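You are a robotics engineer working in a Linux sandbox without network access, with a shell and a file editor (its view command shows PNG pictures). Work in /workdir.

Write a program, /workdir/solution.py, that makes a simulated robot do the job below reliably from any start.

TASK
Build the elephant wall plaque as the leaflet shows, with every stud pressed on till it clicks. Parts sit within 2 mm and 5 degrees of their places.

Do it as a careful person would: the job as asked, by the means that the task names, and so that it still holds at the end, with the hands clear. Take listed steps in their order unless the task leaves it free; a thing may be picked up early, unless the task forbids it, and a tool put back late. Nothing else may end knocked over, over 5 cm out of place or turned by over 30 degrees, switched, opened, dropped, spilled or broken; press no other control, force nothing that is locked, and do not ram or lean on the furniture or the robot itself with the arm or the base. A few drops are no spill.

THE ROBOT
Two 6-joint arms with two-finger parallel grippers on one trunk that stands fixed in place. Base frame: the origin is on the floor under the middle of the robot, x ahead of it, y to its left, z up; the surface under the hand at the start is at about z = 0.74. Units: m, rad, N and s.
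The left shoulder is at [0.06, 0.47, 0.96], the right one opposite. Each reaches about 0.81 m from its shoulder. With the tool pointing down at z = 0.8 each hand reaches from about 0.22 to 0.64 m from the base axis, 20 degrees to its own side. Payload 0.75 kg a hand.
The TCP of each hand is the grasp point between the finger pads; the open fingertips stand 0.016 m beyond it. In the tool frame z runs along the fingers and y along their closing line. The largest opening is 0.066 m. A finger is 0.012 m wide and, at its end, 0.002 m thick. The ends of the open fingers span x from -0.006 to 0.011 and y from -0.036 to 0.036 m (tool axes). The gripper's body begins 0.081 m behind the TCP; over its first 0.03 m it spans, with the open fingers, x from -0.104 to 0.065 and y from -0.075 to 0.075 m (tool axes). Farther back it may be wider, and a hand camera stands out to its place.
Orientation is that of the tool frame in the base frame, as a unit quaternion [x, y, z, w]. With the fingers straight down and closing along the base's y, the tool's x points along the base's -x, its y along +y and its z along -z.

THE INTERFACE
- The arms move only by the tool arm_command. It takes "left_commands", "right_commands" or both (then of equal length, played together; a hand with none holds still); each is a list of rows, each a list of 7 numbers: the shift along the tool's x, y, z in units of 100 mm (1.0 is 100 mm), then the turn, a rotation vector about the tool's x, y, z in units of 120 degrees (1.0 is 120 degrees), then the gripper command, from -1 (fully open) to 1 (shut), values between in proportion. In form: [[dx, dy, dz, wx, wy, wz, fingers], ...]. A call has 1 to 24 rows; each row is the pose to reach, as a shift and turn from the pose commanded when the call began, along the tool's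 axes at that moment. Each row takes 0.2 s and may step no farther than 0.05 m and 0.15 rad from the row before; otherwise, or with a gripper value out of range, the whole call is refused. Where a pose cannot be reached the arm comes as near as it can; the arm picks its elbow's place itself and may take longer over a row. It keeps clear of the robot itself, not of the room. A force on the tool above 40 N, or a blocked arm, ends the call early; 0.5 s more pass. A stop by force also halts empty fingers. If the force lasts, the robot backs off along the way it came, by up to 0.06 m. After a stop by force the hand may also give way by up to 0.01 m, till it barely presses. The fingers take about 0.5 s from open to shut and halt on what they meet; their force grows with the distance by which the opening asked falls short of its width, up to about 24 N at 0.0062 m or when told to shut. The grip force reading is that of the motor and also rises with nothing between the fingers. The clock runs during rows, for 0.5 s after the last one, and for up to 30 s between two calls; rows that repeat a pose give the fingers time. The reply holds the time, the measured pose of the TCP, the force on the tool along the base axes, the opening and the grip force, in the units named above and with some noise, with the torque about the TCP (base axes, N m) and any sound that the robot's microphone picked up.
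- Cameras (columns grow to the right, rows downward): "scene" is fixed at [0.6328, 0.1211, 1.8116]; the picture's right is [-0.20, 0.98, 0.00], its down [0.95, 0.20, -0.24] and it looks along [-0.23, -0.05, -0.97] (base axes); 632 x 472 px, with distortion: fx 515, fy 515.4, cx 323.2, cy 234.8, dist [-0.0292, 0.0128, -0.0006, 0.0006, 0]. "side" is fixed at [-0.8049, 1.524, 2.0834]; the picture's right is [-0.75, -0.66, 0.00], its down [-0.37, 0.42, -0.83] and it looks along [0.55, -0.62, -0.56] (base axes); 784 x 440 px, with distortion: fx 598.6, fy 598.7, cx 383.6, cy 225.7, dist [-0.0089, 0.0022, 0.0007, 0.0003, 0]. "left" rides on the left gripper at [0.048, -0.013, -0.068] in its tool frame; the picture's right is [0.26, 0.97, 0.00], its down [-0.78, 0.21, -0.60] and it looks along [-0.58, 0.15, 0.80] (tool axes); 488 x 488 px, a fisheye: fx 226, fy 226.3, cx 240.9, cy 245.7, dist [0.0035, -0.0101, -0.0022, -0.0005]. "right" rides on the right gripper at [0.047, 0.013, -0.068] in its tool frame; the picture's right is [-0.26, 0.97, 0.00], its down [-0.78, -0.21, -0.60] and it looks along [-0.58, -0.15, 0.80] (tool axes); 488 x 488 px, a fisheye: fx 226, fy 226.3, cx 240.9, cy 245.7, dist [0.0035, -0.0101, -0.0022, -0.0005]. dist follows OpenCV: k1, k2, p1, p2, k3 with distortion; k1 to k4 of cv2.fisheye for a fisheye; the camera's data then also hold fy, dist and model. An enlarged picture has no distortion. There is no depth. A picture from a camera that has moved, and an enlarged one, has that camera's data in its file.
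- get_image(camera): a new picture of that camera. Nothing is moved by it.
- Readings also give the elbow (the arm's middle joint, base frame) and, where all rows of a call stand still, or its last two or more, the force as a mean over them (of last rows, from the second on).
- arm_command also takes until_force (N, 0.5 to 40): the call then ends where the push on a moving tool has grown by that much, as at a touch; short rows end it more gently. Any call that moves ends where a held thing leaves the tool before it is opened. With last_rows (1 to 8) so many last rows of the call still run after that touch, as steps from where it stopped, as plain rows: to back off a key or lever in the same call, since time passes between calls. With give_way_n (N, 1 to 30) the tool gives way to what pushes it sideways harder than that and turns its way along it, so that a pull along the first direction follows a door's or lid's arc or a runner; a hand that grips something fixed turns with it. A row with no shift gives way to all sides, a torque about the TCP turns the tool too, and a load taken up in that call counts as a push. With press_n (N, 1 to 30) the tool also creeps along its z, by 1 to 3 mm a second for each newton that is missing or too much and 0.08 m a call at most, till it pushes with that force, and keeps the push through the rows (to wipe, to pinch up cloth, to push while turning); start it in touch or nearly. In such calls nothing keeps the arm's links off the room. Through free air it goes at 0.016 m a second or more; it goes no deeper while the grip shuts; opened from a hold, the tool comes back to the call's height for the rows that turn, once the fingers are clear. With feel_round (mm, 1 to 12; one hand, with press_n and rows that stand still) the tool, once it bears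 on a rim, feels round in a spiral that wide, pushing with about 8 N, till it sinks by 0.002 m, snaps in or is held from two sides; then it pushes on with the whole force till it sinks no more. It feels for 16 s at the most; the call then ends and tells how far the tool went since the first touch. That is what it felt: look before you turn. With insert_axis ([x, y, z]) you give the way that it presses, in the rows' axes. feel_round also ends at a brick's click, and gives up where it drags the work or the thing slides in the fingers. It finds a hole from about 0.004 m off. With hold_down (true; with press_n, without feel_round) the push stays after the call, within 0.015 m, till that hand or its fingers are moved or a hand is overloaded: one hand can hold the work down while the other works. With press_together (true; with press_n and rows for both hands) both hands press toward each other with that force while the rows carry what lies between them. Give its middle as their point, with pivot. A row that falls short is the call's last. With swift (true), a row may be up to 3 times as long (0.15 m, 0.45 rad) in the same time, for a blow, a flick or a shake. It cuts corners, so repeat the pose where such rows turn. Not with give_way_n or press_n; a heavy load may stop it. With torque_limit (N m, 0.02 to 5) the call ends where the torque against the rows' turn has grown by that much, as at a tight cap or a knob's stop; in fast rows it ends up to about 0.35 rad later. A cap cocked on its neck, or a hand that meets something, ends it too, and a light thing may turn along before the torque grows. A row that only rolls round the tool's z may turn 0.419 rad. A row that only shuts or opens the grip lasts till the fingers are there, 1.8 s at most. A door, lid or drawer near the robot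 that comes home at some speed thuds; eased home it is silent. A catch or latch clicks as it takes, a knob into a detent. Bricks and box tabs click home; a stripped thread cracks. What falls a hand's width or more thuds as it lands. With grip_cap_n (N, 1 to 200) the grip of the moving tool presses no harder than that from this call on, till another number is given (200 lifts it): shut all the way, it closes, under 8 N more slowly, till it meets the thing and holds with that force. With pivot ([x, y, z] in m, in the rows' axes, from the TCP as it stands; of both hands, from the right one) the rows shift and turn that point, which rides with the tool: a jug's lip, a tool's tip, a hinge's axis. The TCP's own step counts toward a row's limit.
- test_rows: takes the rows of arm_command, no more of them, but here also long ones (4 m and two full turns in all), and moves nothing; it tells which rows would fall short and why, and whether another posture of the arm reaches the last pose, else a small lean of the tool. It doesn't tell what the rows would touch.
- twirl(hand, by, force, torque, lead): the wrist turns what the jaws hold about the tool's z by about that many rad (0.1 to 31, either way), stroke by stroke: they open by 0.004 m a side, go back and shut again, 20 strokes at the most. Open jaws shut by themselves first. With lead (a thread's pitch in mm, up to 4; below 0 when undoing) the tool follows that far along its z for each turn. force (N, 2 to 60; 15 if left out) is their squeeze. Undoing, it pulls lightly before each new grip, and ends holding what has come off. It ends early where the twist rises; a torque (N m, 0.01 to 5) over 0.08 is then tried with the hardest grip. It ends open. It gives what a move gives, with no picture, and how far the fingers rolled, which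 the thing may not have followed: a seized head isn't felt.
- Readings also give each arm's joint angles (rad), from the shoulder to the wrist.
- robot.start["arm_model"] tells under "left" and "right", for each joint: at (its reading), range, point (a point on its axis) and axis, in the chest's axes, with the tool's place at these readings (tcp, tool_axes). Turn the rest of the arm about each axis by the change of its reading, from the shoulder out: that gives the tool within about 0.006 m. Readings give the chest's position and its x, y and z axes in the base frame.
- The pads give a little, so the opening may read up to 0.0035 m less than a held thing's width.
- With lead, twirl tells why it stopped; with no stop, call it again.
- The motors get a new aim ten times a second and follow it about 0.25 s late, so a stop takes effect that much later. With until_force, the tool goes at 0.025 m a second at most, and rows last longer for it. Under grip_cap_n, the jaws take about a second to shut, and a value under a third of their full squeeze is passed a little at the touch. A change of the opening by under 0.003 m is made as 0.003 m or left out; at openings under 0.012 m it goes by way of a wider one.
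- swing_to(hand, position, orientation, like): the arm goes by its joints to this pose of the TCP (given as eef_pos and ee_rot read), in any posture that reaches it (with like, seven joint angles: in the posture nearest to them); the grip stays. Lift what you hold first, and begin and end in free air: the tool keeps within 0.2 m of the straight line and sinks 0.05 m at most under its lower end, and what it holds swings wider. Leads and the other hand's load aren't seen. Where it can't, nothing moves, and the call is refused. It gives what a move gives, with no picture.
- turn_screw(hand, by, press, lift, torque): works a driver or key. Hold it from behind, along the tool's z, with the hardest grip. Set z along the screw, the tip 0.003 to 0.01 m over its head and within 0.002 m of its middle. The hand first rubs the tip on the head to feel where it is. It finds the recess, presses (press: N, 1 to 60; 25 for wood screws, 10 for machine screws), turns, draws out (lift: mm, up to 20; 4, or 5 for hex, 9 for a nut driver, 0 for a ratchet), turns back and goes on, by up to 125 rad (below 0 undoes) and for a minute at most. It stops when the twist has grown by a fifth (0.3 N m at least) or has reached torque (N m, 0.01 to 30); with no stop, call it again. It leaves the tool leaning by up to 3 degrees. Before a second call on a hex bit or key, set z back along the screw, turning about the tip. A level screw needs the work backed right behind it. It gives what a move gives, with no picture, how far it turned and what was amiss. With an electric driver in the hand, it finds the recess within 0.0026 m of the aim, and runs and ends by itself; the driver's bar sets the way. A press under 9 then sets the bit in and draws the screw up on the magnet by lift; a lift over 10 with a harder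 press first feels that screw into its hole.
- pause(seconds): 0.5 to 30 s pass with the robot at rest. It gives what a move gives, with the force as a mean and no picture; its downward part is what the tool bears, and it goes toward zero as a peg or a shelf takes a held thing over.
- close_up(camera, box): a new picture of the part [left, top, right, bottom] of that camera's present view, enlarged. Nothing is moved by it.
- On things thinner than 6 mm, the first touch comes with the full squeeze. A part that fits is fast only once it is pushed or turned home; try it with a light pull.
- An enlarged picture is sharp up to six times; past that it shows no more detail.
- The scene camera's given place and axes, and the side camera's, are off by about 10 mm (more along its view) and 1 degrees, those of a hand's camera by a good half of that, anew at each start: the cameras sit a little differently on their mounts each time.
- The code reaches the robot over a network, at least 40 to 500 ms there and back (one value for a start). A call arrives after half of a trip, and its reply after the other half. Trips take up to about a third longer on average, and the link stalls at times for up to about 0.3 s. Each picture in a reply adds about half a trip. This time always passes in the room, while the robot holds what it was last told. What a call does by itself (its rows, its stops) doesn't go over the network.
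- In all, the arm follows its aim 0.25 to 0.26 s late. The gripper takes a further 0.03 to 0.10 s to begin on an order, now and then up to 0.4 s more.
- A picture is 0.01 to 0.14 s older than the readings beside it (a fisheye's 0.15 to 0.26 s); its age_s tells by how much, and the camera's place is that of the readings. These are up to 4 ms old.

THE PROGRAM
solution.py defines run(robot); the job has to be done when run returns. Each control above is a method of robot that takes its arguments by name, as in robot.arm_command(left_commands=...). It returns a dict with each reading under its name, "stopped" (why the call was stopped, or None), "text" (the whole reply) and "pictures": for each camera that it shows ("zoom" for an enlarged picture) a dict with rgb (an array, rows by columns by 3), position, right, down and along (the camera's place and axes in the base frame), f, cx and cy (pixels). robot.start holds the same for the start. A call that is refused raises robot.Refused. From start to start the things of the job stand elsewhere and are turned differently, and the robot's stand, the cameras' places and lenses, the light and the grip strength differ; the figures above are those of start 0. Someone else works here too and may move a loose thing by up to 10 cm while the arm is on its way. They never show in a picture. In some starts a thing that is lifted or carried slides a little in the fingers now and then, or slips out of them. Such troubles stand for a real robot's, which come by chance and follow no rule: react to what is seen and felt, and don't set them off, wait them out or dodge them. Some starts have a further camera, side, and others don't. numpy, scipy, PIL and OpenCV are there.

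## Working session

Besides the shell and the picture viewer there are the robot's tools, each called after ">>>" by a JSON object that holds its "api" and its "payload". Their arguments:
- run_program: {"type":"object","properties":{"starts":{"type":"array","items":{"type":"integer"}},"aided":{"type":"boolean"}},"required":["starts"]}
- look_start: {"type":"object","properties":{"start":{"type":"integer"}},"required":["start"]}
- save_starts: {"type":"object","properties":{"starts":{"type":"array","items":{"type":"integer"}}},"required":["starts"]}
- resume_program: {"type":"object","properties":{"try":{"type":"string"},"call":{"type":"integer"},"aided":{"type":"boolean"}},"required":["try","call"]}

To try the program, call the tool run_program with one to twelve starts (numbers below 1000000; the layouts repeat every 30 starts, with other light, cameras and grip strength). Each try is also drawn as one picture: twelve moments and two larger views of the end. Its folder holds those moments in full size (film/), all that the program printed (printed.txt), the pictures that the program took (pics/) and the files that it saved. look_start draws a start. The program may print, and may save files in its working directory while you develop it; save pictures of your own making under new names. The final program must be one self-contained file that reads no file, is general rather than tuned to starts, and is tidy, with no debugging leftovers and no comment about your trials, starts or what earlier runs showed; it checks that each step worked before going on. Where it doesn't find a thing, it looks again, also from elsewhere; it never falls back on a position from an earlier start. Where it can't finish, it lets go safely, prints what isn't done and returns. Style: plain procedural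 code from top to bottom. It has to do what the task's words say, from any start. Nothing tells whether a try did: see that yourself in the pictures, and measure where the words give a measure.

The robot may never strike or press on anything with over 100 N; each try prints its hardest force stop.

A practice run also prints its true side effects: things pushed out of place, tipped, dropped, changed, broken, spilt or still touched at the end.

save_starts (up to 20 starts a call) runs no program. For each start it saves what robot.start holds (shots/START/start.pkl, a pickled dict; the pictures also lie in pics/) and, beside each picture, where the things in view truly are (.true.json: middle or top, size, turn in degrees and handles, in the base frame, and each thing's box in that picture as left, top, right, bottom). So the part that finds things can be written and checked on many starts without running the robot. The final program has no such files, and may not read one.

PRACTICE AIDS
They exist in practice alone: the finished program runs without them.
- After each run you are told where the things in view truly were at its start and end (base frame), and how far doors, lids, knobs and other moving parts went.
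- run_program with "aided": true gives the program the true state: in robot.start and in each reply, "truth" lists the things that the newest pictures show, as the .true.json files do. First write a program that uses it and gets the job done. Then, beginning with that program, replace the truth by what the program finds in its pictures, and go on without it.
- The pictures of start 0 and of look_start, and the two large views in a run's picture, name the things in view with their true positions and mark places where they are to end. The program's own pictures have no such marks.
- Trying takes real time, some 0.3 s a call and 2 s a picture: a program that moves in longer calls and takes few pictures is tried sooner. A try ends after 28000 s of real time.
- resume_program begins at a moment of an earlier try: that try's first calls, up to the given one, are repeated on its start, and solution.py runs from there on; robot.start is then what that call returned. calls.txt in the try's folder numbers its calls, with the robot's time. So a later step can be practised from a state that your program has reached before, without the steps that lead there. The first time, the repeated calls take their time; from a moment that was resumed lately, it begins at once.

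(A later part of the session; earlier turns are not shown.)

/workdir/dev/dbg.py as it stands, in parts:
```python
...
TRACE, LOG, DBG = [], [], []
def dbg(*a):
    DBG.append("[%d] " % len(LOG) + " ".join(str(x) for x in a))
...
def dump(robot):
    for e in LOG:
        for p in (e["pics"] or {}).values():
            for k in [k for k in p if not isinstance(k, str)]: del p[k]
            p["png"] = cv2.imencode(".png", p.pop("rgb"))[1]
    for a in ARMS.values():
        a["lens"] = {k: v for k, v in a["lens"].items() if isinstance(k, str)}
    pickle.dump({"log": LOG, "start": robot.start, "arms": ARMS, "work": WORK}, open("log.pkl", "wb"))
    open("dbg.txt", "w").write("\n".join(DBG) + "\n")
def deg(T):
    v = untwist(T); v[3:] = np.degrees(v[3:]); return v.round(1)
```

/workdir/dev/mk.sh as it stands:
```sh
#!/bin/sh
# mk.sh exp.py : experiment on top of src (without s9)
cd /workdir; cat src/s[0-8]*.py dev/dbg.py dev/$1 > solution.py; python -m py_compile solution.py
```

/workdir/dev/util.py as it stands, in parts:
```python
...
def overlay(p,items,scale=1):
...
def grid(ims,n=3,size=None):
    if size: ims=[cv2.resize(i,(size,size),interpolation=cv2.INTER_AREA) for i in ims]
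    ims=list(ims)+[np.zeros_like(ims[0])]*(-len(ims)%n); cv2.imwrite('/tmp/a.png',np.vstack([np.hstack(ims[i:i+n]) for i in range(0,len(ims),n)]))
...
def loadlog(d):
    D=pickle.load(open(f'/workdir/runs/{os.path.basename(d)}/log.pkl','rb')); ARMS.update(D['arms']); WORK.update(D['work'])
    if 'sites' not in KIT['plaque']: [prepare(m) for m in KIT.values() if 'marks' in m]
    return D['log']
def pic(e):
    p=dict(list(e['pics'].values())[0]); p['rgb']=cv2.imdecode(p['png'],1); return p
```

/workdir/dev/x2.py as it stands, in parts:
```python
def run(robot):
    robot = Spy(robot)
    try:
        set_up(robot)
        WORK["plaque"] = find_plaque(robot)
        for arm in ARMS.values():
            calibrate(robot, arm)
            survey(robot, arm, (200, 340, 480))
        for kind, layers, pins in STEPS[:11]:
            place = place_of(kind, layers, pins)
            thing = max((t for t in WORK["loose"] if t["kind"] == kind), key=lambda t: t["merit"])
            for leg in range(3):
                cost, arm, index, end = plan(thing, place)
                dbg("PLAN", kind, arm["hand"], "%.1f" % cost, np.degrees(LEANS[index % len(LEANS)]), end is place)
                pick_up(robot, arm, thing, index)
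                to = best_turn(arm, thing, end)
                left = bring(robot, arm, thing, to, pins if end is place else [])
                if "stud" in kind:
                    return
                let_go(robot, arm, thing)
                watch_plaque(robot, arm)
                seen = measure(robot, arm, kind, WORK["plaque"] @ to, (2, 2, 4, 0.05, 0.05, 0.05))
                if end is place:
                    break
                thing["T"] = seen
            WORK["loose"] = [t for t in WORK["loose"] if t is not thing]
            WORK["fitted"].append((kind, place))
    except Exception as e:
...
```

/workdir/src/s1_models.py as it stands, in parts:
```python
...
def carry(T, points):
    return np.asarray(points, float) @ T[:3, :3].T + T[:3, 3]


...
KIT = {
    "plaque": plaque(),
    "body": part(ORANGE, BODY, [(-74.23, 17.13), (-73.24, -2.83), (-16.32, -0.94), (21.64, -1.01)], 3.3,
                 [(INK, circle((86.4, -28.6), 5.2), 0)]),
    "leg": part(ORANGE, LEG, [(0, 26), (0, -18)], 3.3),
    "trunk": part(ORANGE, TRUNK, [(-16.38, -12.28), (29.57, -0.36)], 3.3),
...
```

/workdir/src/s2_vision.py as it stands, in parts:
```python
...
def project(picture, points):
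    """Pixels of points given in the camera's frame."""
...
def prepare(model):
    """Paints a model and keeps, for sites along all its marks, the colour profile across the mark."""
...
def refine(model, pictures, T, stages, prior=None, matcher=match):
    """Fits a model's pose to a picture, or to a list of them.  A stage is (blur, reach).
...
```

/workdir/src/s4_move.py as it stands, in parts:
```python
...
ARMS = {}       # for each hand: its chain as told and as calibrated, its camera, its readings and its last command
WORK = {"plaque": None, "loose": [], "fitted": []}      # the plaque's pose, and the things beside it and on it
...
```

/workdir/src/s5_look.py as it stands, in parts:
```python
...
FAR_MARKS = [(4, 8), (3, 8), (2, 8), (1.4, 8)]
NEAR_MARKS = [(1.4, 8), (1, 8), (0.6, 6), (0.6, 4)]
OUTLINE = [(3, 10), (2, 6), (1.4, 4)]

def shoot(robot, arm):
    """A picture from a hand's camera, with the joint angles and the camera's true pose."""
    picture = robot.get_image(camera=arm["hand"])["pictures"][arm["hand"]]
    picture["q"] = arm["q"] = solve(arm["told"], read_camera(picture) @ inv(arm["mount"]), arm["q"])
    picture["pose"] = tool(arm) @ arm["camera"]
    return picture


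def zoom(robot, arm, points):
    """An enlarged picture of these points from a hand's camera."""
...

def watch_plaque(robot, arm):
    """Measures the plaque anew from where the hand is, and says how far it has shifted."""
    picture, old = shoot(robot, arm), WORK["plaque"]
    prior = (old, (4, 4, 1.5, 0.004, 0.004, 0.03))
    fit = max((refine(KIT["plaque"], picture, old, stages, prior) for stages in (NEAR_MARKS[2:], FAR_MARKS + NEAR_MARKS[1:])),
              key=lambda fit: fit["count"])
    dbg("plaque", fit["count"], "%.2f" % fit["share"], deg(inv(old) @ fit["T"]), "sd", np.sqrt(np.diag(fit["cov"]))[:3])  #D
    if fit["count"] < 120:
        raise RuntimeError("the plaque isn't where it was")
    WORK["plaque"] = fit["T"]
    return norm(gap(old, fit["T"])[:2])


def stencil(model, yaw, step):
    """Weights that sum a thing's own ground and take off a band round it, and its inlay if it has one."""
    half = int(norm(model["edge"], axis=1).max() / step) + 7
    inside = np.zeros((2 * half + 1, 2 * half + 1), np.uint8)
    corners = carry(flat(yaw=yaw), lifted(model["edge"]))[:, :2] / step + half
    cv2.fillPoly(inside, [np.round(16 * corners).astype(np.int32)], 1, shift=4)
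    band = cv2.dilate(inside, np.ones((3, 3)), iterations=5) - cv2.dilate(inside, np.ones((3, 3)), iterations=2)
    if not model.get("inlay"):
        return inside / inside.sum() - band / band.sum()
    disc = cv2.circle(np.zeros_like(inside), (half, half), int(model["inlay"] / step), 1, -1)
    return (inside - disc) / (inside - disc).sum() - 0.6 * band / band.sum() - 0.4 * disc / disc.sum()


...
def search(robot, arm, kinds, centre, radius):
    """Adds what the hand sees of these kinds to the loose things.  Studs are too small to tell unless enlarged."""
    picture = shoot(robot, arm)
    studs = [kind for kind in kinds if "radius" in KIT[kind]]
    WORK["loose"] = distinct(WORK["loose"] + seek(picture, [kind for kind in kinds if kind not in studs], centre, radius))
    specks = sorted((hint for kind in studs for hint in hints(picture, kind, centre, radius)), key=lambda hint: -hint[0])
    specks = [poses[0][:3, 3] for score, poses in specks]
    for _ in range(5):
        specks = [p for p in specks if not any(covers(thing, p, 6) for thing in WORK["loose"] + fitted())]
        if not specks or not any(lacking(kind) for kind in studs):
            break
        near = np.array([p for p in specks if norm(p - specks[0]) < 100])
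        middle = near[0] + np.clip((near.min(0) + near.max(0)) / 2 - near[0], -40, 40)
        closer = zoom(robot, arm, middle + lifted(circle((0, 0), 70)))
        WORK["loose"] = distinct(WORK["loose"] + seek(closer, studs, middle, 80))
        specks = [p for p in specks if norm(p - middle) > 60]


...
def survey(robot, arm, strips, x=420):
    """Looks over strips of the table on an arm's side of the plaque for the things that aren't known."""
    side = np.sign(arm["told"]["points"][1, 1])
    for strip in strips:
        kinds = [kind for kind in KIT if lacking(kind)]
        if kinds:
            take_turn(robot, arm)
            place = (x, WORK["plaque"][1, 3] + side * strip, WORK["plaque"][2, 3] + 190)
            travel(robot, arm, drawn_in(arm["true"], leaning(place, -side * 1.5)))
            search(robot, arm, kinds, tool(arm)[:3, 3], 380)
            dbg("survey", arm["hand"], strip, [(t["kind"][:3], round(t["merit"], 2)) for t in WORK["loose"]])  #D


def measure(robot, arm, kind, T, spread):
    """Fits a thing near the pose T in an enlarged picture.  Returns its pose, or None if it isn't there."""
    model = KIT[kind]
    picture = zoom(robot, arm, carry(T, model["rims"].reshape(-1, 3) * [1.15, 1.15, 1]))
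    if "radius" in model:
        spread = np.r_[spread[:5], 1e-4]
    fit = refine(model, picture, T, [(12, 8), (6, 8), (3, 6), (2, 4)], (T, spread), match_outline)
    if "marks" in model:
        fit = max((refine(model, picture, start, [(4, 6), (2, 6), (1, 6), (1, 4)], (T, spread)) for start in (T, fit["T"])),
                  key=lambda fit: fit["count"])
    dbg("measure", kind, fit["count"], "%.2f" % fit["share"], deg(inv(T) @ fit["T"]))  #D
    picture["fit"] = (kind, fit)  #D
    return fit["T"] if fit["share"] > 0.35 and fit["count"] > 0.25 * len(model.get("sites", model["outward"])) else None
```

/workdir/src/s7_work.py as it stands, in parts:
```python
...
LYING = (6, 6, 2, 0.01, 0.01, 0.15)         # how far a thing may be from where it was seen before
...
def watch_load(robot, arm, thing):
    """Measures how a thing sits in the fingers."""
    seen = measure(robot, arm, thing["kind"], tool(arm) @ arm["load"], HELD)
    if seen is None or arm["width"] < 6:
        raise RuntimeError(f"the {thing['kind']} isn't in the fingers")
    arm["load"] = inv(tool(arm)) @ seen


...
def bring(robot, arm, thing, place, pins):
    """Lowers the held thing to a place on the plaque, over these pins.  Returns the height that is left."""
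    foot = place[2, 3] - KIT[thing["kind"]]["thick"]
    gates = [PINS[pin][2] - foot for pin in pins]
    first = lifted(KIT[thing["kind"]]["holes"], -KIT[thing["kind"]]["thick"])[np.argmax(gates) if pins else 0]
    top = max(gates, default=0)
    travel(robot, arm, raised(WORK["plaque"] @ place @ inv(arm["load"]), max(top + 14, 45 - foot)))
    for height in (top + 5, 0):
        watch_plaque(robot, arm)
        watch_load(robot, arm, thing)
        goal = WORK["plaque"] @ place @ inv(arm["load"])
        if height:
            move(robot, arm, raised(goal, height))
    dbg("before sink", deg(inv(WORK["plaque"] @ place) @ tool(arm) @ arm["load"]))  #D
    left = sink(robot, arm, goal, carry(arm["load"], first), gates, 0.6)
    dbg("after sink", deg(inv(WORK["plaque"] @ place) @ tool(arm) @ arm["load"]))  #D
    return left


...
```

```bash
cd /workdir && cat runs/017_start0/dbg.txt | cut -c1-260; echo; cat runs/017_start1/dbg.txt | cut -c1-260; cat > dev/show.py <<'E'
from util import *
# show.py run first last [n]: pictures of these calls with fits
L=loadlog(sys.argv[1]); a,b=int(sys.argv[2]),int(sys.argv[3]); ims=[]
for i,e in enumerate(L):
    if a<=i+1<=b and e['pics']:
        p=pic(e); items=[]
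        if 'fit' in p: items=[(KIT[p['fit'][0]],p['fit'][1])]
        im=overlay(p,items); im=cv2.resize(im,(488,488),interpolation=cv2.INTER_AREA); cv2.putText(im,str(i+1),(5,20),0,.7,(0,255,255),2); ims.append(im)
grid(ims,int(sys.argv[4]) if len(sys.argv)>4 else 3)
E
cd dev && python show.py 017_start1 104 130
```

```text
[4] seek plaque [923, 780]
[22] calibrate left 8 [-0.5  0.2  0.  -0.4 -2.4 -1. ] [-6.1  1.9 -1.5] [-9.  -7.8 -2.8]
[29] survey left 200 [('ear', np.float32(0.89)), ('hea', np.float32(0.8))]
[36] survey left 340 [('ear', np.float32(0.89)), ('tru', np.float32(0.84)), ('bod', np.float32(0.83)), ('hea', np.float32(0.8)), ('clo', np.float32(0.63))]
[43] survey left 480 [('ear', np.float32(0.89)), ('tru', np.float32(0.84)), ('bod', np.float32(0.83)), ('hea', np.float32(0.8)), ('clo', np.float32(0.63))]
[61] calibrate right 8 [-0.2  0.3 -0.1  1.4  1.1 -2.5] [ 0.7  4.8 -0.6] [-9.   9.  -1.6]
[68] survey right 200 [('ear', np.float32(0.89)), ('tru', np.float32(0.84)), ('how', np.float32(0.83)), ('bod', np.float32(0.83)), ('hea', np.float32(0.8)), ('leg', np.float32(0.75)), ('leg', np.float32(0.68)), ('clo', np.float32(0.63)), ('yel', np.float32(0.8
[71] survey right 340 [('ear', np.float32(0.89)), ('tru', np.float32(0.84)), ('how', np.float32(0.83)), ('bod', np.float32(0.83)), ('hea', np.float32(0.8)), ('leg', np.float32(0.75)), ('leg', np.float32(0.75)), ('leg', np.float32(0.74)), ('leg', np.float32(0.7
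[71] PLAN body left 1.9 9.0 True
[75] measure body 129 0.22 [-1.5 -2.4  0.7  0.  -0.2 -0.4]

[4] seek plaque [889, 754]
[22] calibrate left 8 [ 1.4  0.4  0.1 -3.7 -1.9 -2. ] [ 4.  -4.3  2.3] [-5.  19.4  9.5]
[29] survey left 200 [('hea', np.float32(0.81)), ('ear', np.float32(0.72))]
[36] survey left 340 [('tru', np.float32(0.85)), ('hea', np.float32(0.81)), ('bod', np.float32(0.78)), ('clo', np.float32(0.76)), ('ear', np.float32(0.72))]
[43] survey left 480 [('tru', np.float32(0.85)), ('hea', np.float32(0.81)), ('bod', np.float32(0.78)), ('clo', np.float32(0.76)), ('ear', np.float32(0.72))]
[62] calibrate right 8 [-0.2 -0.2  0.6  2.4  1.1  1.2] [-0.3  1.1 11.7] [-13.3   3.1   9.8]
[69] survey right 200 [('how', np.float32(0.85)), ('tru', np.float32(0.85)), ('hea', np.float32(0.81)), ('bod', np.float32(0.78)), ('clo', np.float32(0.76)), ('leg', np.float32(0.75)), ('leg', np.float32(0.74)), ('ear', np.float32(0.72)), ('yel', np.float32(0.
[72] survey right 340 [('how', np.float32(0.85)), ('tru', np.float32(0.85)), ('hea', np.float32(0.81)), ('bod', np.float32(0.78)), ('clo', np.float32(0.76)), ('leg', np.float32(0.75)), ('leg', np.float32(0.74)), ('leg', np.float32(0.74)), ('leg', np.float32(0.
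[72] PLAN body left 1.1 0.0 True
[76] measure body 385 0.76 [ 0.   0.8  0.7  0.3 -0.  -0. ]
[79] measure body 380 0.92 [-0.1  0.1 -0.3 -0.   0.  -0. ]
[82] sink 14.6/1.9 11.4/0.6 7.3/0.5 -0.1/0.6
[83] picked body left -0.1 width 55.4/55.7
[86] measure body 321 0.91 [-0.3  0.7 -0.2  0.1 -0.   1.7]
[89] plaque 393 0.61 [-0.3  0.2 -0.  -0.  -0.  -0. ] sd [0.13 0.19 0.09]
[90] measure body 298 0.84 [ 0.   0.  -0.1 -0.1  0.1  0.1]
[92] plaque 397 0.62 [-0.1 -0.   0.1  0.   0.   0. ] sd [0.12 0.19 0.09]
[93] measure body 298 0.84 [-0.   0.   0.1 -0.  -0.   0. ]
[93] before sink [ 1.5  0.5 40.8  0.3 -0.3 -0.6]
[105] sink 40.6/2.1 37.9/2.3 37.3/1.3 36.2/0.6 36.3/0.5 34.5/0.2 32.5/0.9 32.4/1.1 32.2/1.1 28.8/0.8 25.4/0.8 1.4/0.8 0.3/1.1
[105] after sink [-1.1 -0.6 -0.  -0.2  0.3 -0.3]
[108] plaque 445 0.71 [ 0.1 -0.1 -0.   0.   0.   0. ] sd [0.12 0.18 0.08]
[109] measure body 299 0.67 [-0.3 -0.2  0.3  0.3 -0.1  0.1]
[109] PLAN leg right 3.5 -9.0 False
[114] measure leg 220 0.97 [-1.5  0.3  1.8 -0.   0.  -0. ]
[117] measure leg 212 0.94 [-0.2  0.1  0.   0.   0.   0. ]
[120] sink 16.3/1.6 12.1/1.5 5.6/0.2 -0.7/0.5
[121] picked leg left -0.7 width 21.2/21.7
[124] measure leg 208 0.92 [ 0.  -0.8 -0.1  0.4 -0.   0.6]
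[127] plaque 222 0.54 [ 0.8  0.3 -0.3 -0.1 -0.   0.1] sd [0.14 0.12 0.38]
[128] measure leg 202 0.89 [-0.1  2.5 -0.3  0.3  0.3  0.5]
[130] plaque 74 0.27 [0.1 0.  0.1 0.  0.  0. ] sd [0.29 0.16 0.45]
```

View /tmp/a.png

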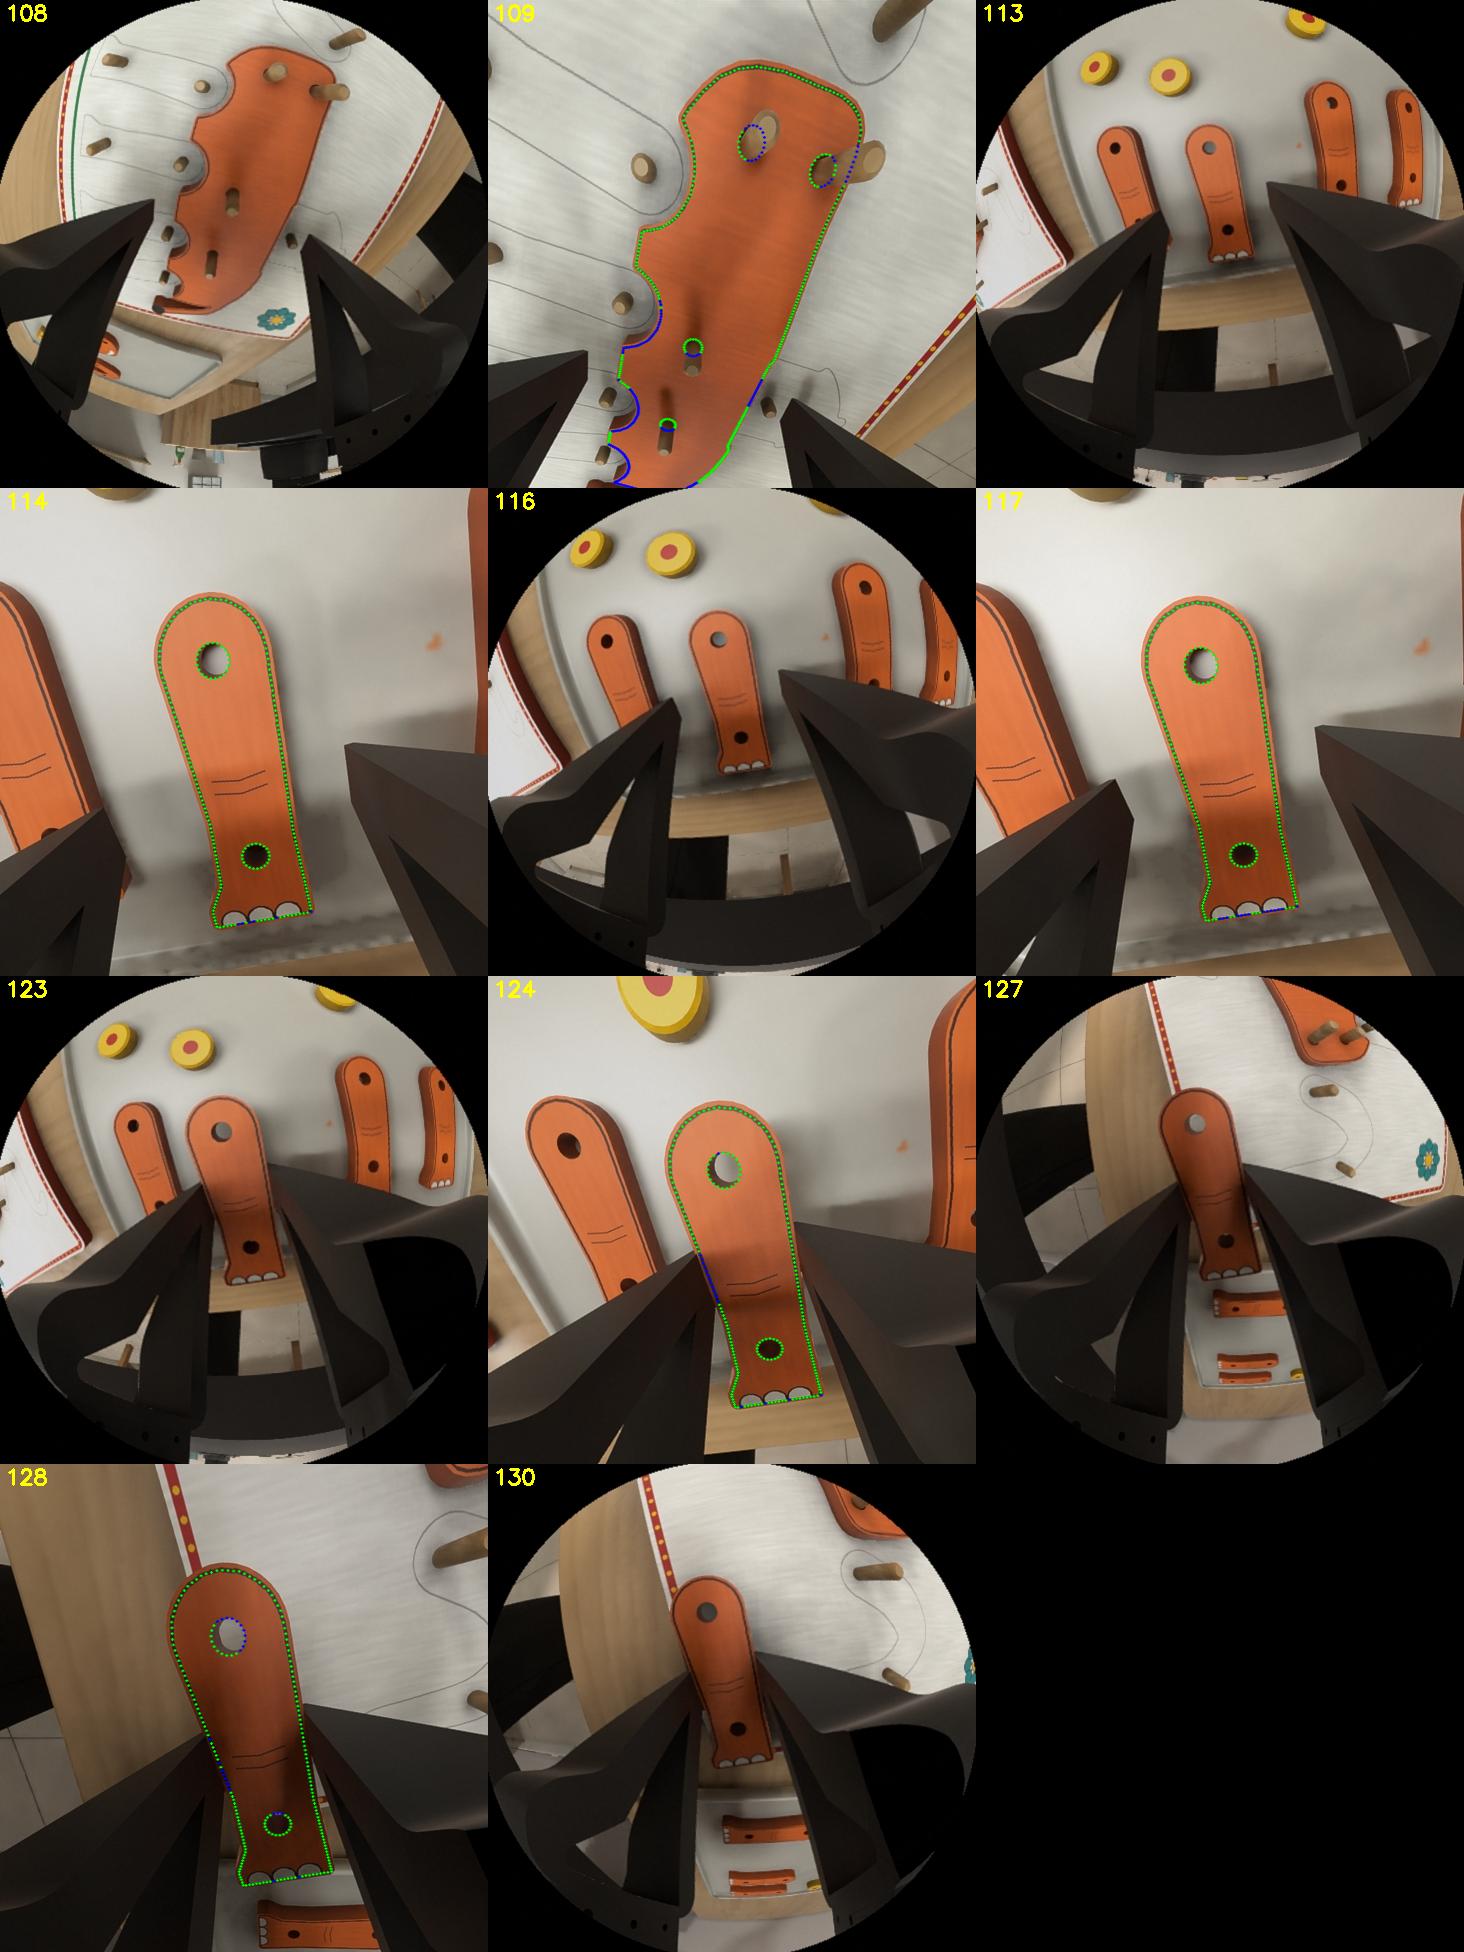

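```bash
cd /workdir/dev && sed -i 's/(488,488),interpolation=cv2.INTER_AREA); cv2.putText/(S,S),interpolation=cv2.INTER_AREA); cv2.putText/; s/^L=loadlog/S=int(os.environ.get("S",400)); L=loadlog/' show.py && S=500 python show.py 017_start0 73 76 2; grep -n "^7[0-9]\|^1[0-2][0-9]" ../runs/017_start1/calls.txt | cut -c1-200 | sed -n 12,30p
```

```text
101:101 171.4 s arm_command
102:102 172.2 s arm_command
103:103 173.1 s arm_command
104:104 174.5 s arm_command
105:105 175.3 s arm_command
106:106 176.8 s arm_command
107:107 178.4 s arm_command
108:108 178.6 s get_image
109:109 178.8 s close_up
110:110 185.2 s arm_command
111:111 190.7 s arm_command
112:112 193.6 s arm_command
113:113 193.7 s get_image
114:114 193.9 s close_up
115:115 195.4 s arm_command
116:116 195.6 s get_image
117:117 195.8 s close_up
118:118 196.7 s arm_command
119:119 197.6 s arm_command
```

View /tmp/a.png

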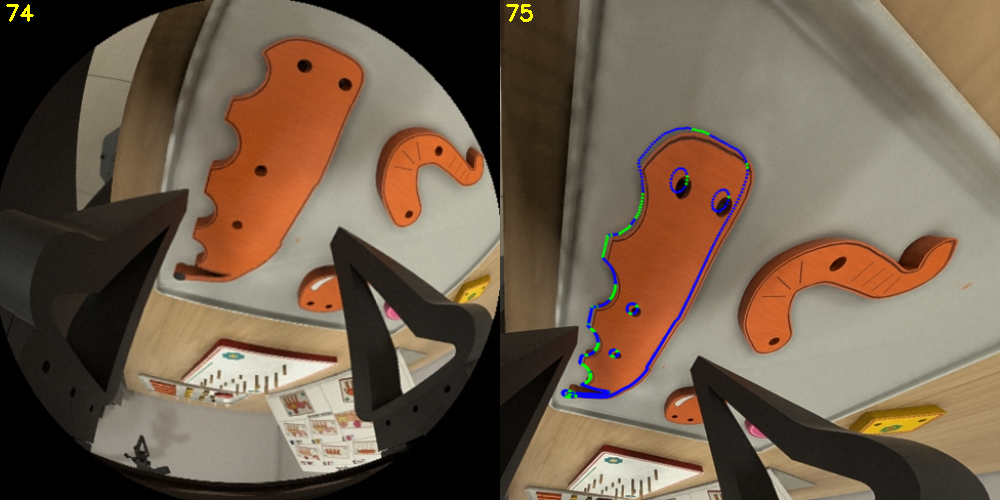

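```bash
cd /workdir/dev && cat > g1.py <<'E'
from util import *
L=loadlog('017_start0'); p=pic(L[74]); f=pic(L[73]); th=[t for t in WORK['loose'] if t['kind']=='body'][0]; T=th['T']; M=KIT['body']
print(p['rgb'].shape,p['f'],p['cx'],p['cy'],L[74]['args'], deg(T), deg(WORK['plaque']))
ims=[]
for name,pc,st,sp in (('fish',f,OUTLINE,LYING),('fish',f,OUTLINE,(6,6,4,.02,.02,.15)),('zoom',p,[(12, 8), (6, 8), (3, 6), (2, 4)],LYING),('zoom',p,[(6, 8), (3, 6), (2, 4)],LYING)):
    a=refine(M,pc,T,st,(T,sp),match_outline); b=refine(M,p,a['T'],[(4, 6), (2, 6), (1, 6), (1, 4)],(T,sp)); c=refine(M,p,a['T'],[(2, 6), (1, 6), (1, 4)],(T,sp))
    print(name,a['count'],a['share'],deg(inv(T)@a['T']),b['count'],deg(inv(T)@b['T']),c['count'],deg(inv(T)@c['T']))
E
python g1.py
```

```text
(488, 488, 3) 171.0 121.2 366.5 {'camera': 'left', 'box': [147, 28, 387, 268]} [267.6 473.4 750.5  -0.   -0.1 -83.2] [440.1 119.7 749.3   0.    0.  -88.2]
fish 216 0.8674698795180723 [-0.   0.6  1.   0.   0.3 -0.1] 128 [-1.5 -2.4  0.7  0.  -0.2 -0.4] 204 [-0.2  0.6  0.7  0.1  0.1 -0.2]
fish 216 0.8674698795180723 [-0.   0.6  1.  -0.   0.4 -0.1] 172 [-0.1 -1.8  3.1 -0.1  4.3 -0.2] 157 [-0.1 -0.9  4.4  0.7  2.7  0.9]
zoom 219 0.8795180722891566 [-0.3  0.6  1.1  0.   0.5 -0. ] 129 [-1.5 -2.4  0.7  0.  -0.2 -0.4] 204 [-0.2  0.6  0.7  0.1  0.1 -0.2]
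zoom 219 0.8795180722891566 [-0.3  0.6  1.2  0.   0.4 -0. ] 126 [-1.5 -2.4  0.7  0.  -0.2 -0.4] 204 [-0.2  0.6  0.7  0.1  0.1 -0.2]
```

```bash
cd /workdir && python - <<'E'
s=open('src/s5_look.py').read()
s=s[:s.index('def measure(')]+'''def measure(robot, arm, picture, kind, T, spread):
    """Fits a thing near the pose T in a picture and then in enlargements.  Returns its pose, or None."""
    model = KIT[kind]
    prior = (T, np.r_[spread[:5], 1e-4] if "radius" in model else spread)
    fit = refine(model, picture, T, OUTLINE, prior, match_outline)
    rims = carry(fit["T"] if fit["share"] > 0.4 else T, model["rims"].reshape(-1, 3))
    pixels = project(picture, carry(inv(picture["pose"]), rims))
    along = pixels[:, np.ptp(pixels, axis=0).argmax()]
    halves = along > (along.min() + along.max()) / 2
    zooms = [zoom(robot, arm, points) for points in ([rims[halves], rims[~halves]] if np.ptp(along) > 190 else [rims])]
    fit = max((refine(model, zooms, start, [(6, 8), (3, 6), (2, 4)], prior, match_outline) for start in (T, fit["T"])),
              key=lambda fit: fit["count"])
    dbg("measure", kind, "outline", fit["count"], "%.2f" % fit["share"], deg(inv(T) @ fit["T"]))  #D
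    for z in zooms: z["fit"] = (kind, dict(fit, outline=1, good=fit.get("good", []) if len(zooms) == 1 else []))  #D
    if "marks" in model:
        fit = max((refine(model, zooms, start, [(2, 6), (1, 6), (1, 4)], prior) for start in (T, fit["T"])),
                  key=lambda fit: fit["count"])
        DBG[-1] += " lines %d %.2f %s" % (fit["count"], fit["share"], deg(inv(T) @ fit["T"]))  #D
        for z in zooms: z["fit"] = (kind, dict(fit, good=fit.get("good", []) if len(zooms) == 1 else []))  #D
    return fit["T"] if fit["share"] > 0.35 and fit["count"] > 0.25 * len(model.get("sites", model["outward"])) else None
'''
a=s.index('def watch_plaque'); b=s.index('def stencil')
s=s[:a]+'''def watch_plaque(picture, spread=4.0):
    """Measures the plaque anew, within about spread of where it was.  Says whether enough of it is seen."""
    old = WORK["plaque"]
    prior = (old, np.array([1, 1, 0.4, 0.001, 0.001, 0.008]) * spread)
    fit = max((refine(KIT["plaque"], picture, old, stages, prior) for stages in (NEAR_MARKS[2:], FAR_MARKS + NEAR_MARKS[1:])),
              key=lambda fit: fit["count"])
    dbg("plaque", fit["count"], "%.2f" % fit["share"], deg(inv(old) @ fit["T"]), "sd", np.sqrt(np.diag(fit["cov"]))[:3])  #D
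    picture["fit"] = ("plaque", fit)  #D
    if fit["count"] > 120:
        WORK["plaque"] = fit["T"]
    return fit["count"] > 120


'''+s[b:]
s=s.replace('[(t["kind"][:3], round(t["merit"], 2)) for t in WORK["loose"]])','" ".join("%s%.2f" % (t["kind"][:3], t["merit"]) for t in WORK["loose"]))')
open('src/s5_look.py','w').write(s)
s=open('src/s7_work.py').read()
s=s.replace('''        shoot(robot, arm)
        seen = measure(robot, arm, kind, thing["T"], LYING)''','''        seen = measure(robot, arm, shoot(robot, arm), kind, thing["T"], LYING)''')
s=s.replace('''    shoot(robot, arm)
    watch_load(robot, arm, thing)


def watch_load(robot, arm, thing):''','''    watch_load(robot, arm, shoot(robot, arm), thing)


def watch_load(robot, arm, picture, thing):''').replace('measure(robot, arm, thing["kind"], tool','measure(robot, arm, picture, thing["kind"], tool')
s=s.replace('''        watch_plaque(robot, arm)
        watch_load(robot, arm, thing)''','''        picture = shoot(robot, arm)
        watch_plaque(picture, 4 if height else 0.7)
        watch_load(robot, arm, picture, thing)''').replace('max(top + 14, 45 - foot)','max(top + 14, 55 - foot)')
open('src/s7_work.py','w').write(s)
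s=open('dev/x2.py').read()
s=s.replace('''                watch_plaque(robot, arm)
                seen = measure(robot, arm, kind,''','''                picture = shoot(robot, arm)
                watch_plaque(picture)
                seen = measure(robot, arm, picture, kind,''').replace('''            place = place_of''','''            snapshot()
            place = place_of''').replace('''                if "stud" in kind:
''','''                if "stud" in kind:
                    snapshot()
''')
open('dev/x2.py','w').write(s)
s=open('dev/dbg.py').read()
s=s.replace('"work": WORK}','"work": WORK, "snaps": SNAPS}')+'''SNAPS = {}
def snapshot():
    arms = {h: dict(a, lens={k: v for k, v in a["lens"].items() if isinstance(k, str)}) for h, a in ARMS.items()}
    for a in arms.values(): a["lens"]["rgb"] = np.zeros((1, 1, 3), np.uint8)
    SNAPS[len(LOG)] = pickle.dumps((arms, WORK)); dbg("SNAP")
def restore(text):
    import base64
    arms, work = pickle.loads(base64.b64decode(text)); ARMS.update(arms); WORK.update(work)
    for m in KIT.values():
        if "marks" in m: prepare(m)
'''
open('dev/dbg.py','w').write(s)
E
dev/mk.sh x2.py
```

```text
(no output)
```

>>> {"api": "run_program", "payload": {"starts": [0,1], "aided": true}}

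```text
start 0: the program ran to its end; ended at 376 s after 209 calls; force stops 0; side effects: none; picture: runs/018_start0/film.png
truly, at the start (base frame, m): elephant plaque middle [0.438, 0.108, 0.765], turned -89.0 degrees; elephant body middle [0.272, 0.463, 0.75], turned -84.0 degrees; elephant trunk middle [0.366, 0.534, 0.75], turned -84.0 degrees; red howdah middle [0.482, -0.125, 0.75], turned -9.0 degrees; elephant head middle [0.378, 0.411, 0.75], turned -84.0 degrees; saddle cloth middle [0.604, 0.491, 0.745], turned -138.0 degrees; elephant ear middle [0.482, 0.421, 0.75], turned -84.0 degrees; elephant leg middle [0.305, -0.146, 0.75], turned -81.0 degrees; elephant leg middle [0.315, -0.201, 0.75], turned -81.0 degrees; elephant leg middle [0.324, -0.256, 0.75], turned -81.0 degrees; elephant leg middle [0.333, -0.311, 0.75], turned -81.0 degrees; mirror stud middle [0.427, -0.127, 0.75], turned -81.0 degrees; mirror stud middle [0.435, -0.17, 0.75], turned -81.0 degrees; mirror stud middle [0.469, -0.204, 0.75], turned -9.0 degrees; mirror stud middle [0.449, -0.257, 0.75], turned -81.0 degrees; mirror stud middle [0.456, -0.298, 0.75], turned -81.0 degrees
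truly, at the end (base frame, m): elephant plaque middle [0.438, 0.108, 0.765], turned -89.0 degrees; elephant body middle [0.444, 0.07, 0.778], turned -89.0 degrees; elephant trunk middle [0.366, 0.534, 0.75], turned -84.0 degrees; red howdah middle [0.482, -0.125, 0.75], turned -9.0 degrees; elephant head middle [0.378, 0.411, 0.75], turned -84.0 degrees; saddle cloth middle [0.604, 0.491, 0.745], turned -138.0 degrees; elephant ear middle [0.482, 0.421, 0.75], turned -84.0 degrees; elephant leg middle [0.391, 0.137, 0.758], turned -99.0 degrees; elephant leg middle [0.315, -0.201, 0.75], turned -81.0 degrees; elephant leg middle [0.324, -0.256, 0.75], turned -81.0 degrees; elephant leg middle [0.354, 0.036, 0.758], turned -180.0 degrees; mirror stud middle [0.427, -0.127, 0.75], turned -81.0 degrees; mirror stud middle [0.435, -0.17, 0.75], turned -81.0 degrees; mirror stud middle [0.469, -0.204, 0.75], turned -9.0 degrees; mirror stud middle [0.449, -0.257, 0.75], turned -81.0 degrees; mirror stud middle [0.456, -0.298, 0.75], turned -81.0 degrees
Traceback (most recent call last):
  File "solution.py", line 1217, in run
    pick_up(robot, arm, thing, index)
    ~~~~~~~^^^^^^^^^^^^^^^^^^^^^^^^^^
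  File "solution.py", line 1111, in pick_up
    raise RuntimeError(f"the {kind} isn't where it was")
RuntimeError: the leg isn't where it was

start 1: the program ran to its end; ended at 794 s after 612 calls; force stops 0; side effects: ep anklet2 is still touched; picture: runs/018_start1/film.png
truly, at the start (base frame, m): elephant plaque middle [0.391, 0.117, 0.765], turned 102.0 degrees; elephant body middle [0.336, 0.442, 0.75], turned -89.0 degrees; elephant trunk middle [0.435, 0.506, 0.75], turned -89.0 degrees; red howdah middle [0.553, -0.132, 0.75], turned -89.0 degrees; elephant head middle [0.438, 0.382, 0.75], turned -89.0 degrees; saddle cloth middle [0.531, 0.483, 0.75], turned -112.0 degrees; elephant ear middle [0.691, 0.377, 0.745], turned -16.0 degrees; elephant leg middle [0.358, -0.119, 0.75], turned -89.0 degrees; elephant leg middle [0.345, -0.166, 0.75], turned -89.0 degrees; elephant leg middle [0.36, -0.231, 0.75], turned -89.0 degrees; elephant leg middle [0.361, -0.287, 0.75], turned -89.0 degrees; mirror stud middle [0.481, -0.118, 0.75], turned -89.0 degrees; mirror stud middle [0.482, -0.161, 0.75], turned -89.0 degrees; mirror stud middle [0.515, -0.209, 0.75], turned -80.0 degrees; mirror stud middle [0.484, -0.249, 0.75], turned -89.0 degrees; mirror stud middle [0.485, -0.291, 0.75], turned -89.0 degrees
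truly, at the end (base frame, m): elephant plaque middle [0.391, 0.117, 0.765], turned 102.0 degrees; elephant body middle [0.377, 0.153, 0.758], turned 102.0 degrees; elephant trunk middle [0.386, 0.016, 0.758], turned 102.0 degrees; red howdah middle [0.32, 0.142, 0.758], turned 102.0 degrees; elephant head middle [0.386, 0.061, 0.768], turned 102.0 degrees; saddle cloth middle [0.37, 0.153, 0.768], turned 102.0 degrees; elephant ear middle [0.385, 0.082, 0.778], turned 102.0 degrees; elephant leg middle [0.426, 0.181, 0.758], turned 105.0 degrees; elephant leg middle [0.435, 0.139, 0.758], turned 100.0 degrees; elephant leg middle [0.415, 0.219, 0.758], turned 112.0 degrees; elephant leg middle [0.443, 0.099, 0.758], turned 93.0 degrees; mirror stud middle [0.481, -0.118, 0.75], turned -89.0 degrees; mirror stud middle [0.482, -0.162, 0.75], turned -89.0 degrees; mirror stud middle [0.515, -0.209, 0.75], turned -80.0 degrees; mirror stud middle [0.484, -0.249, 0.75], turned -89.0 degrees; mirror stud middle [0.485, -0.291, 0.75], turned -89.0 degrees
```

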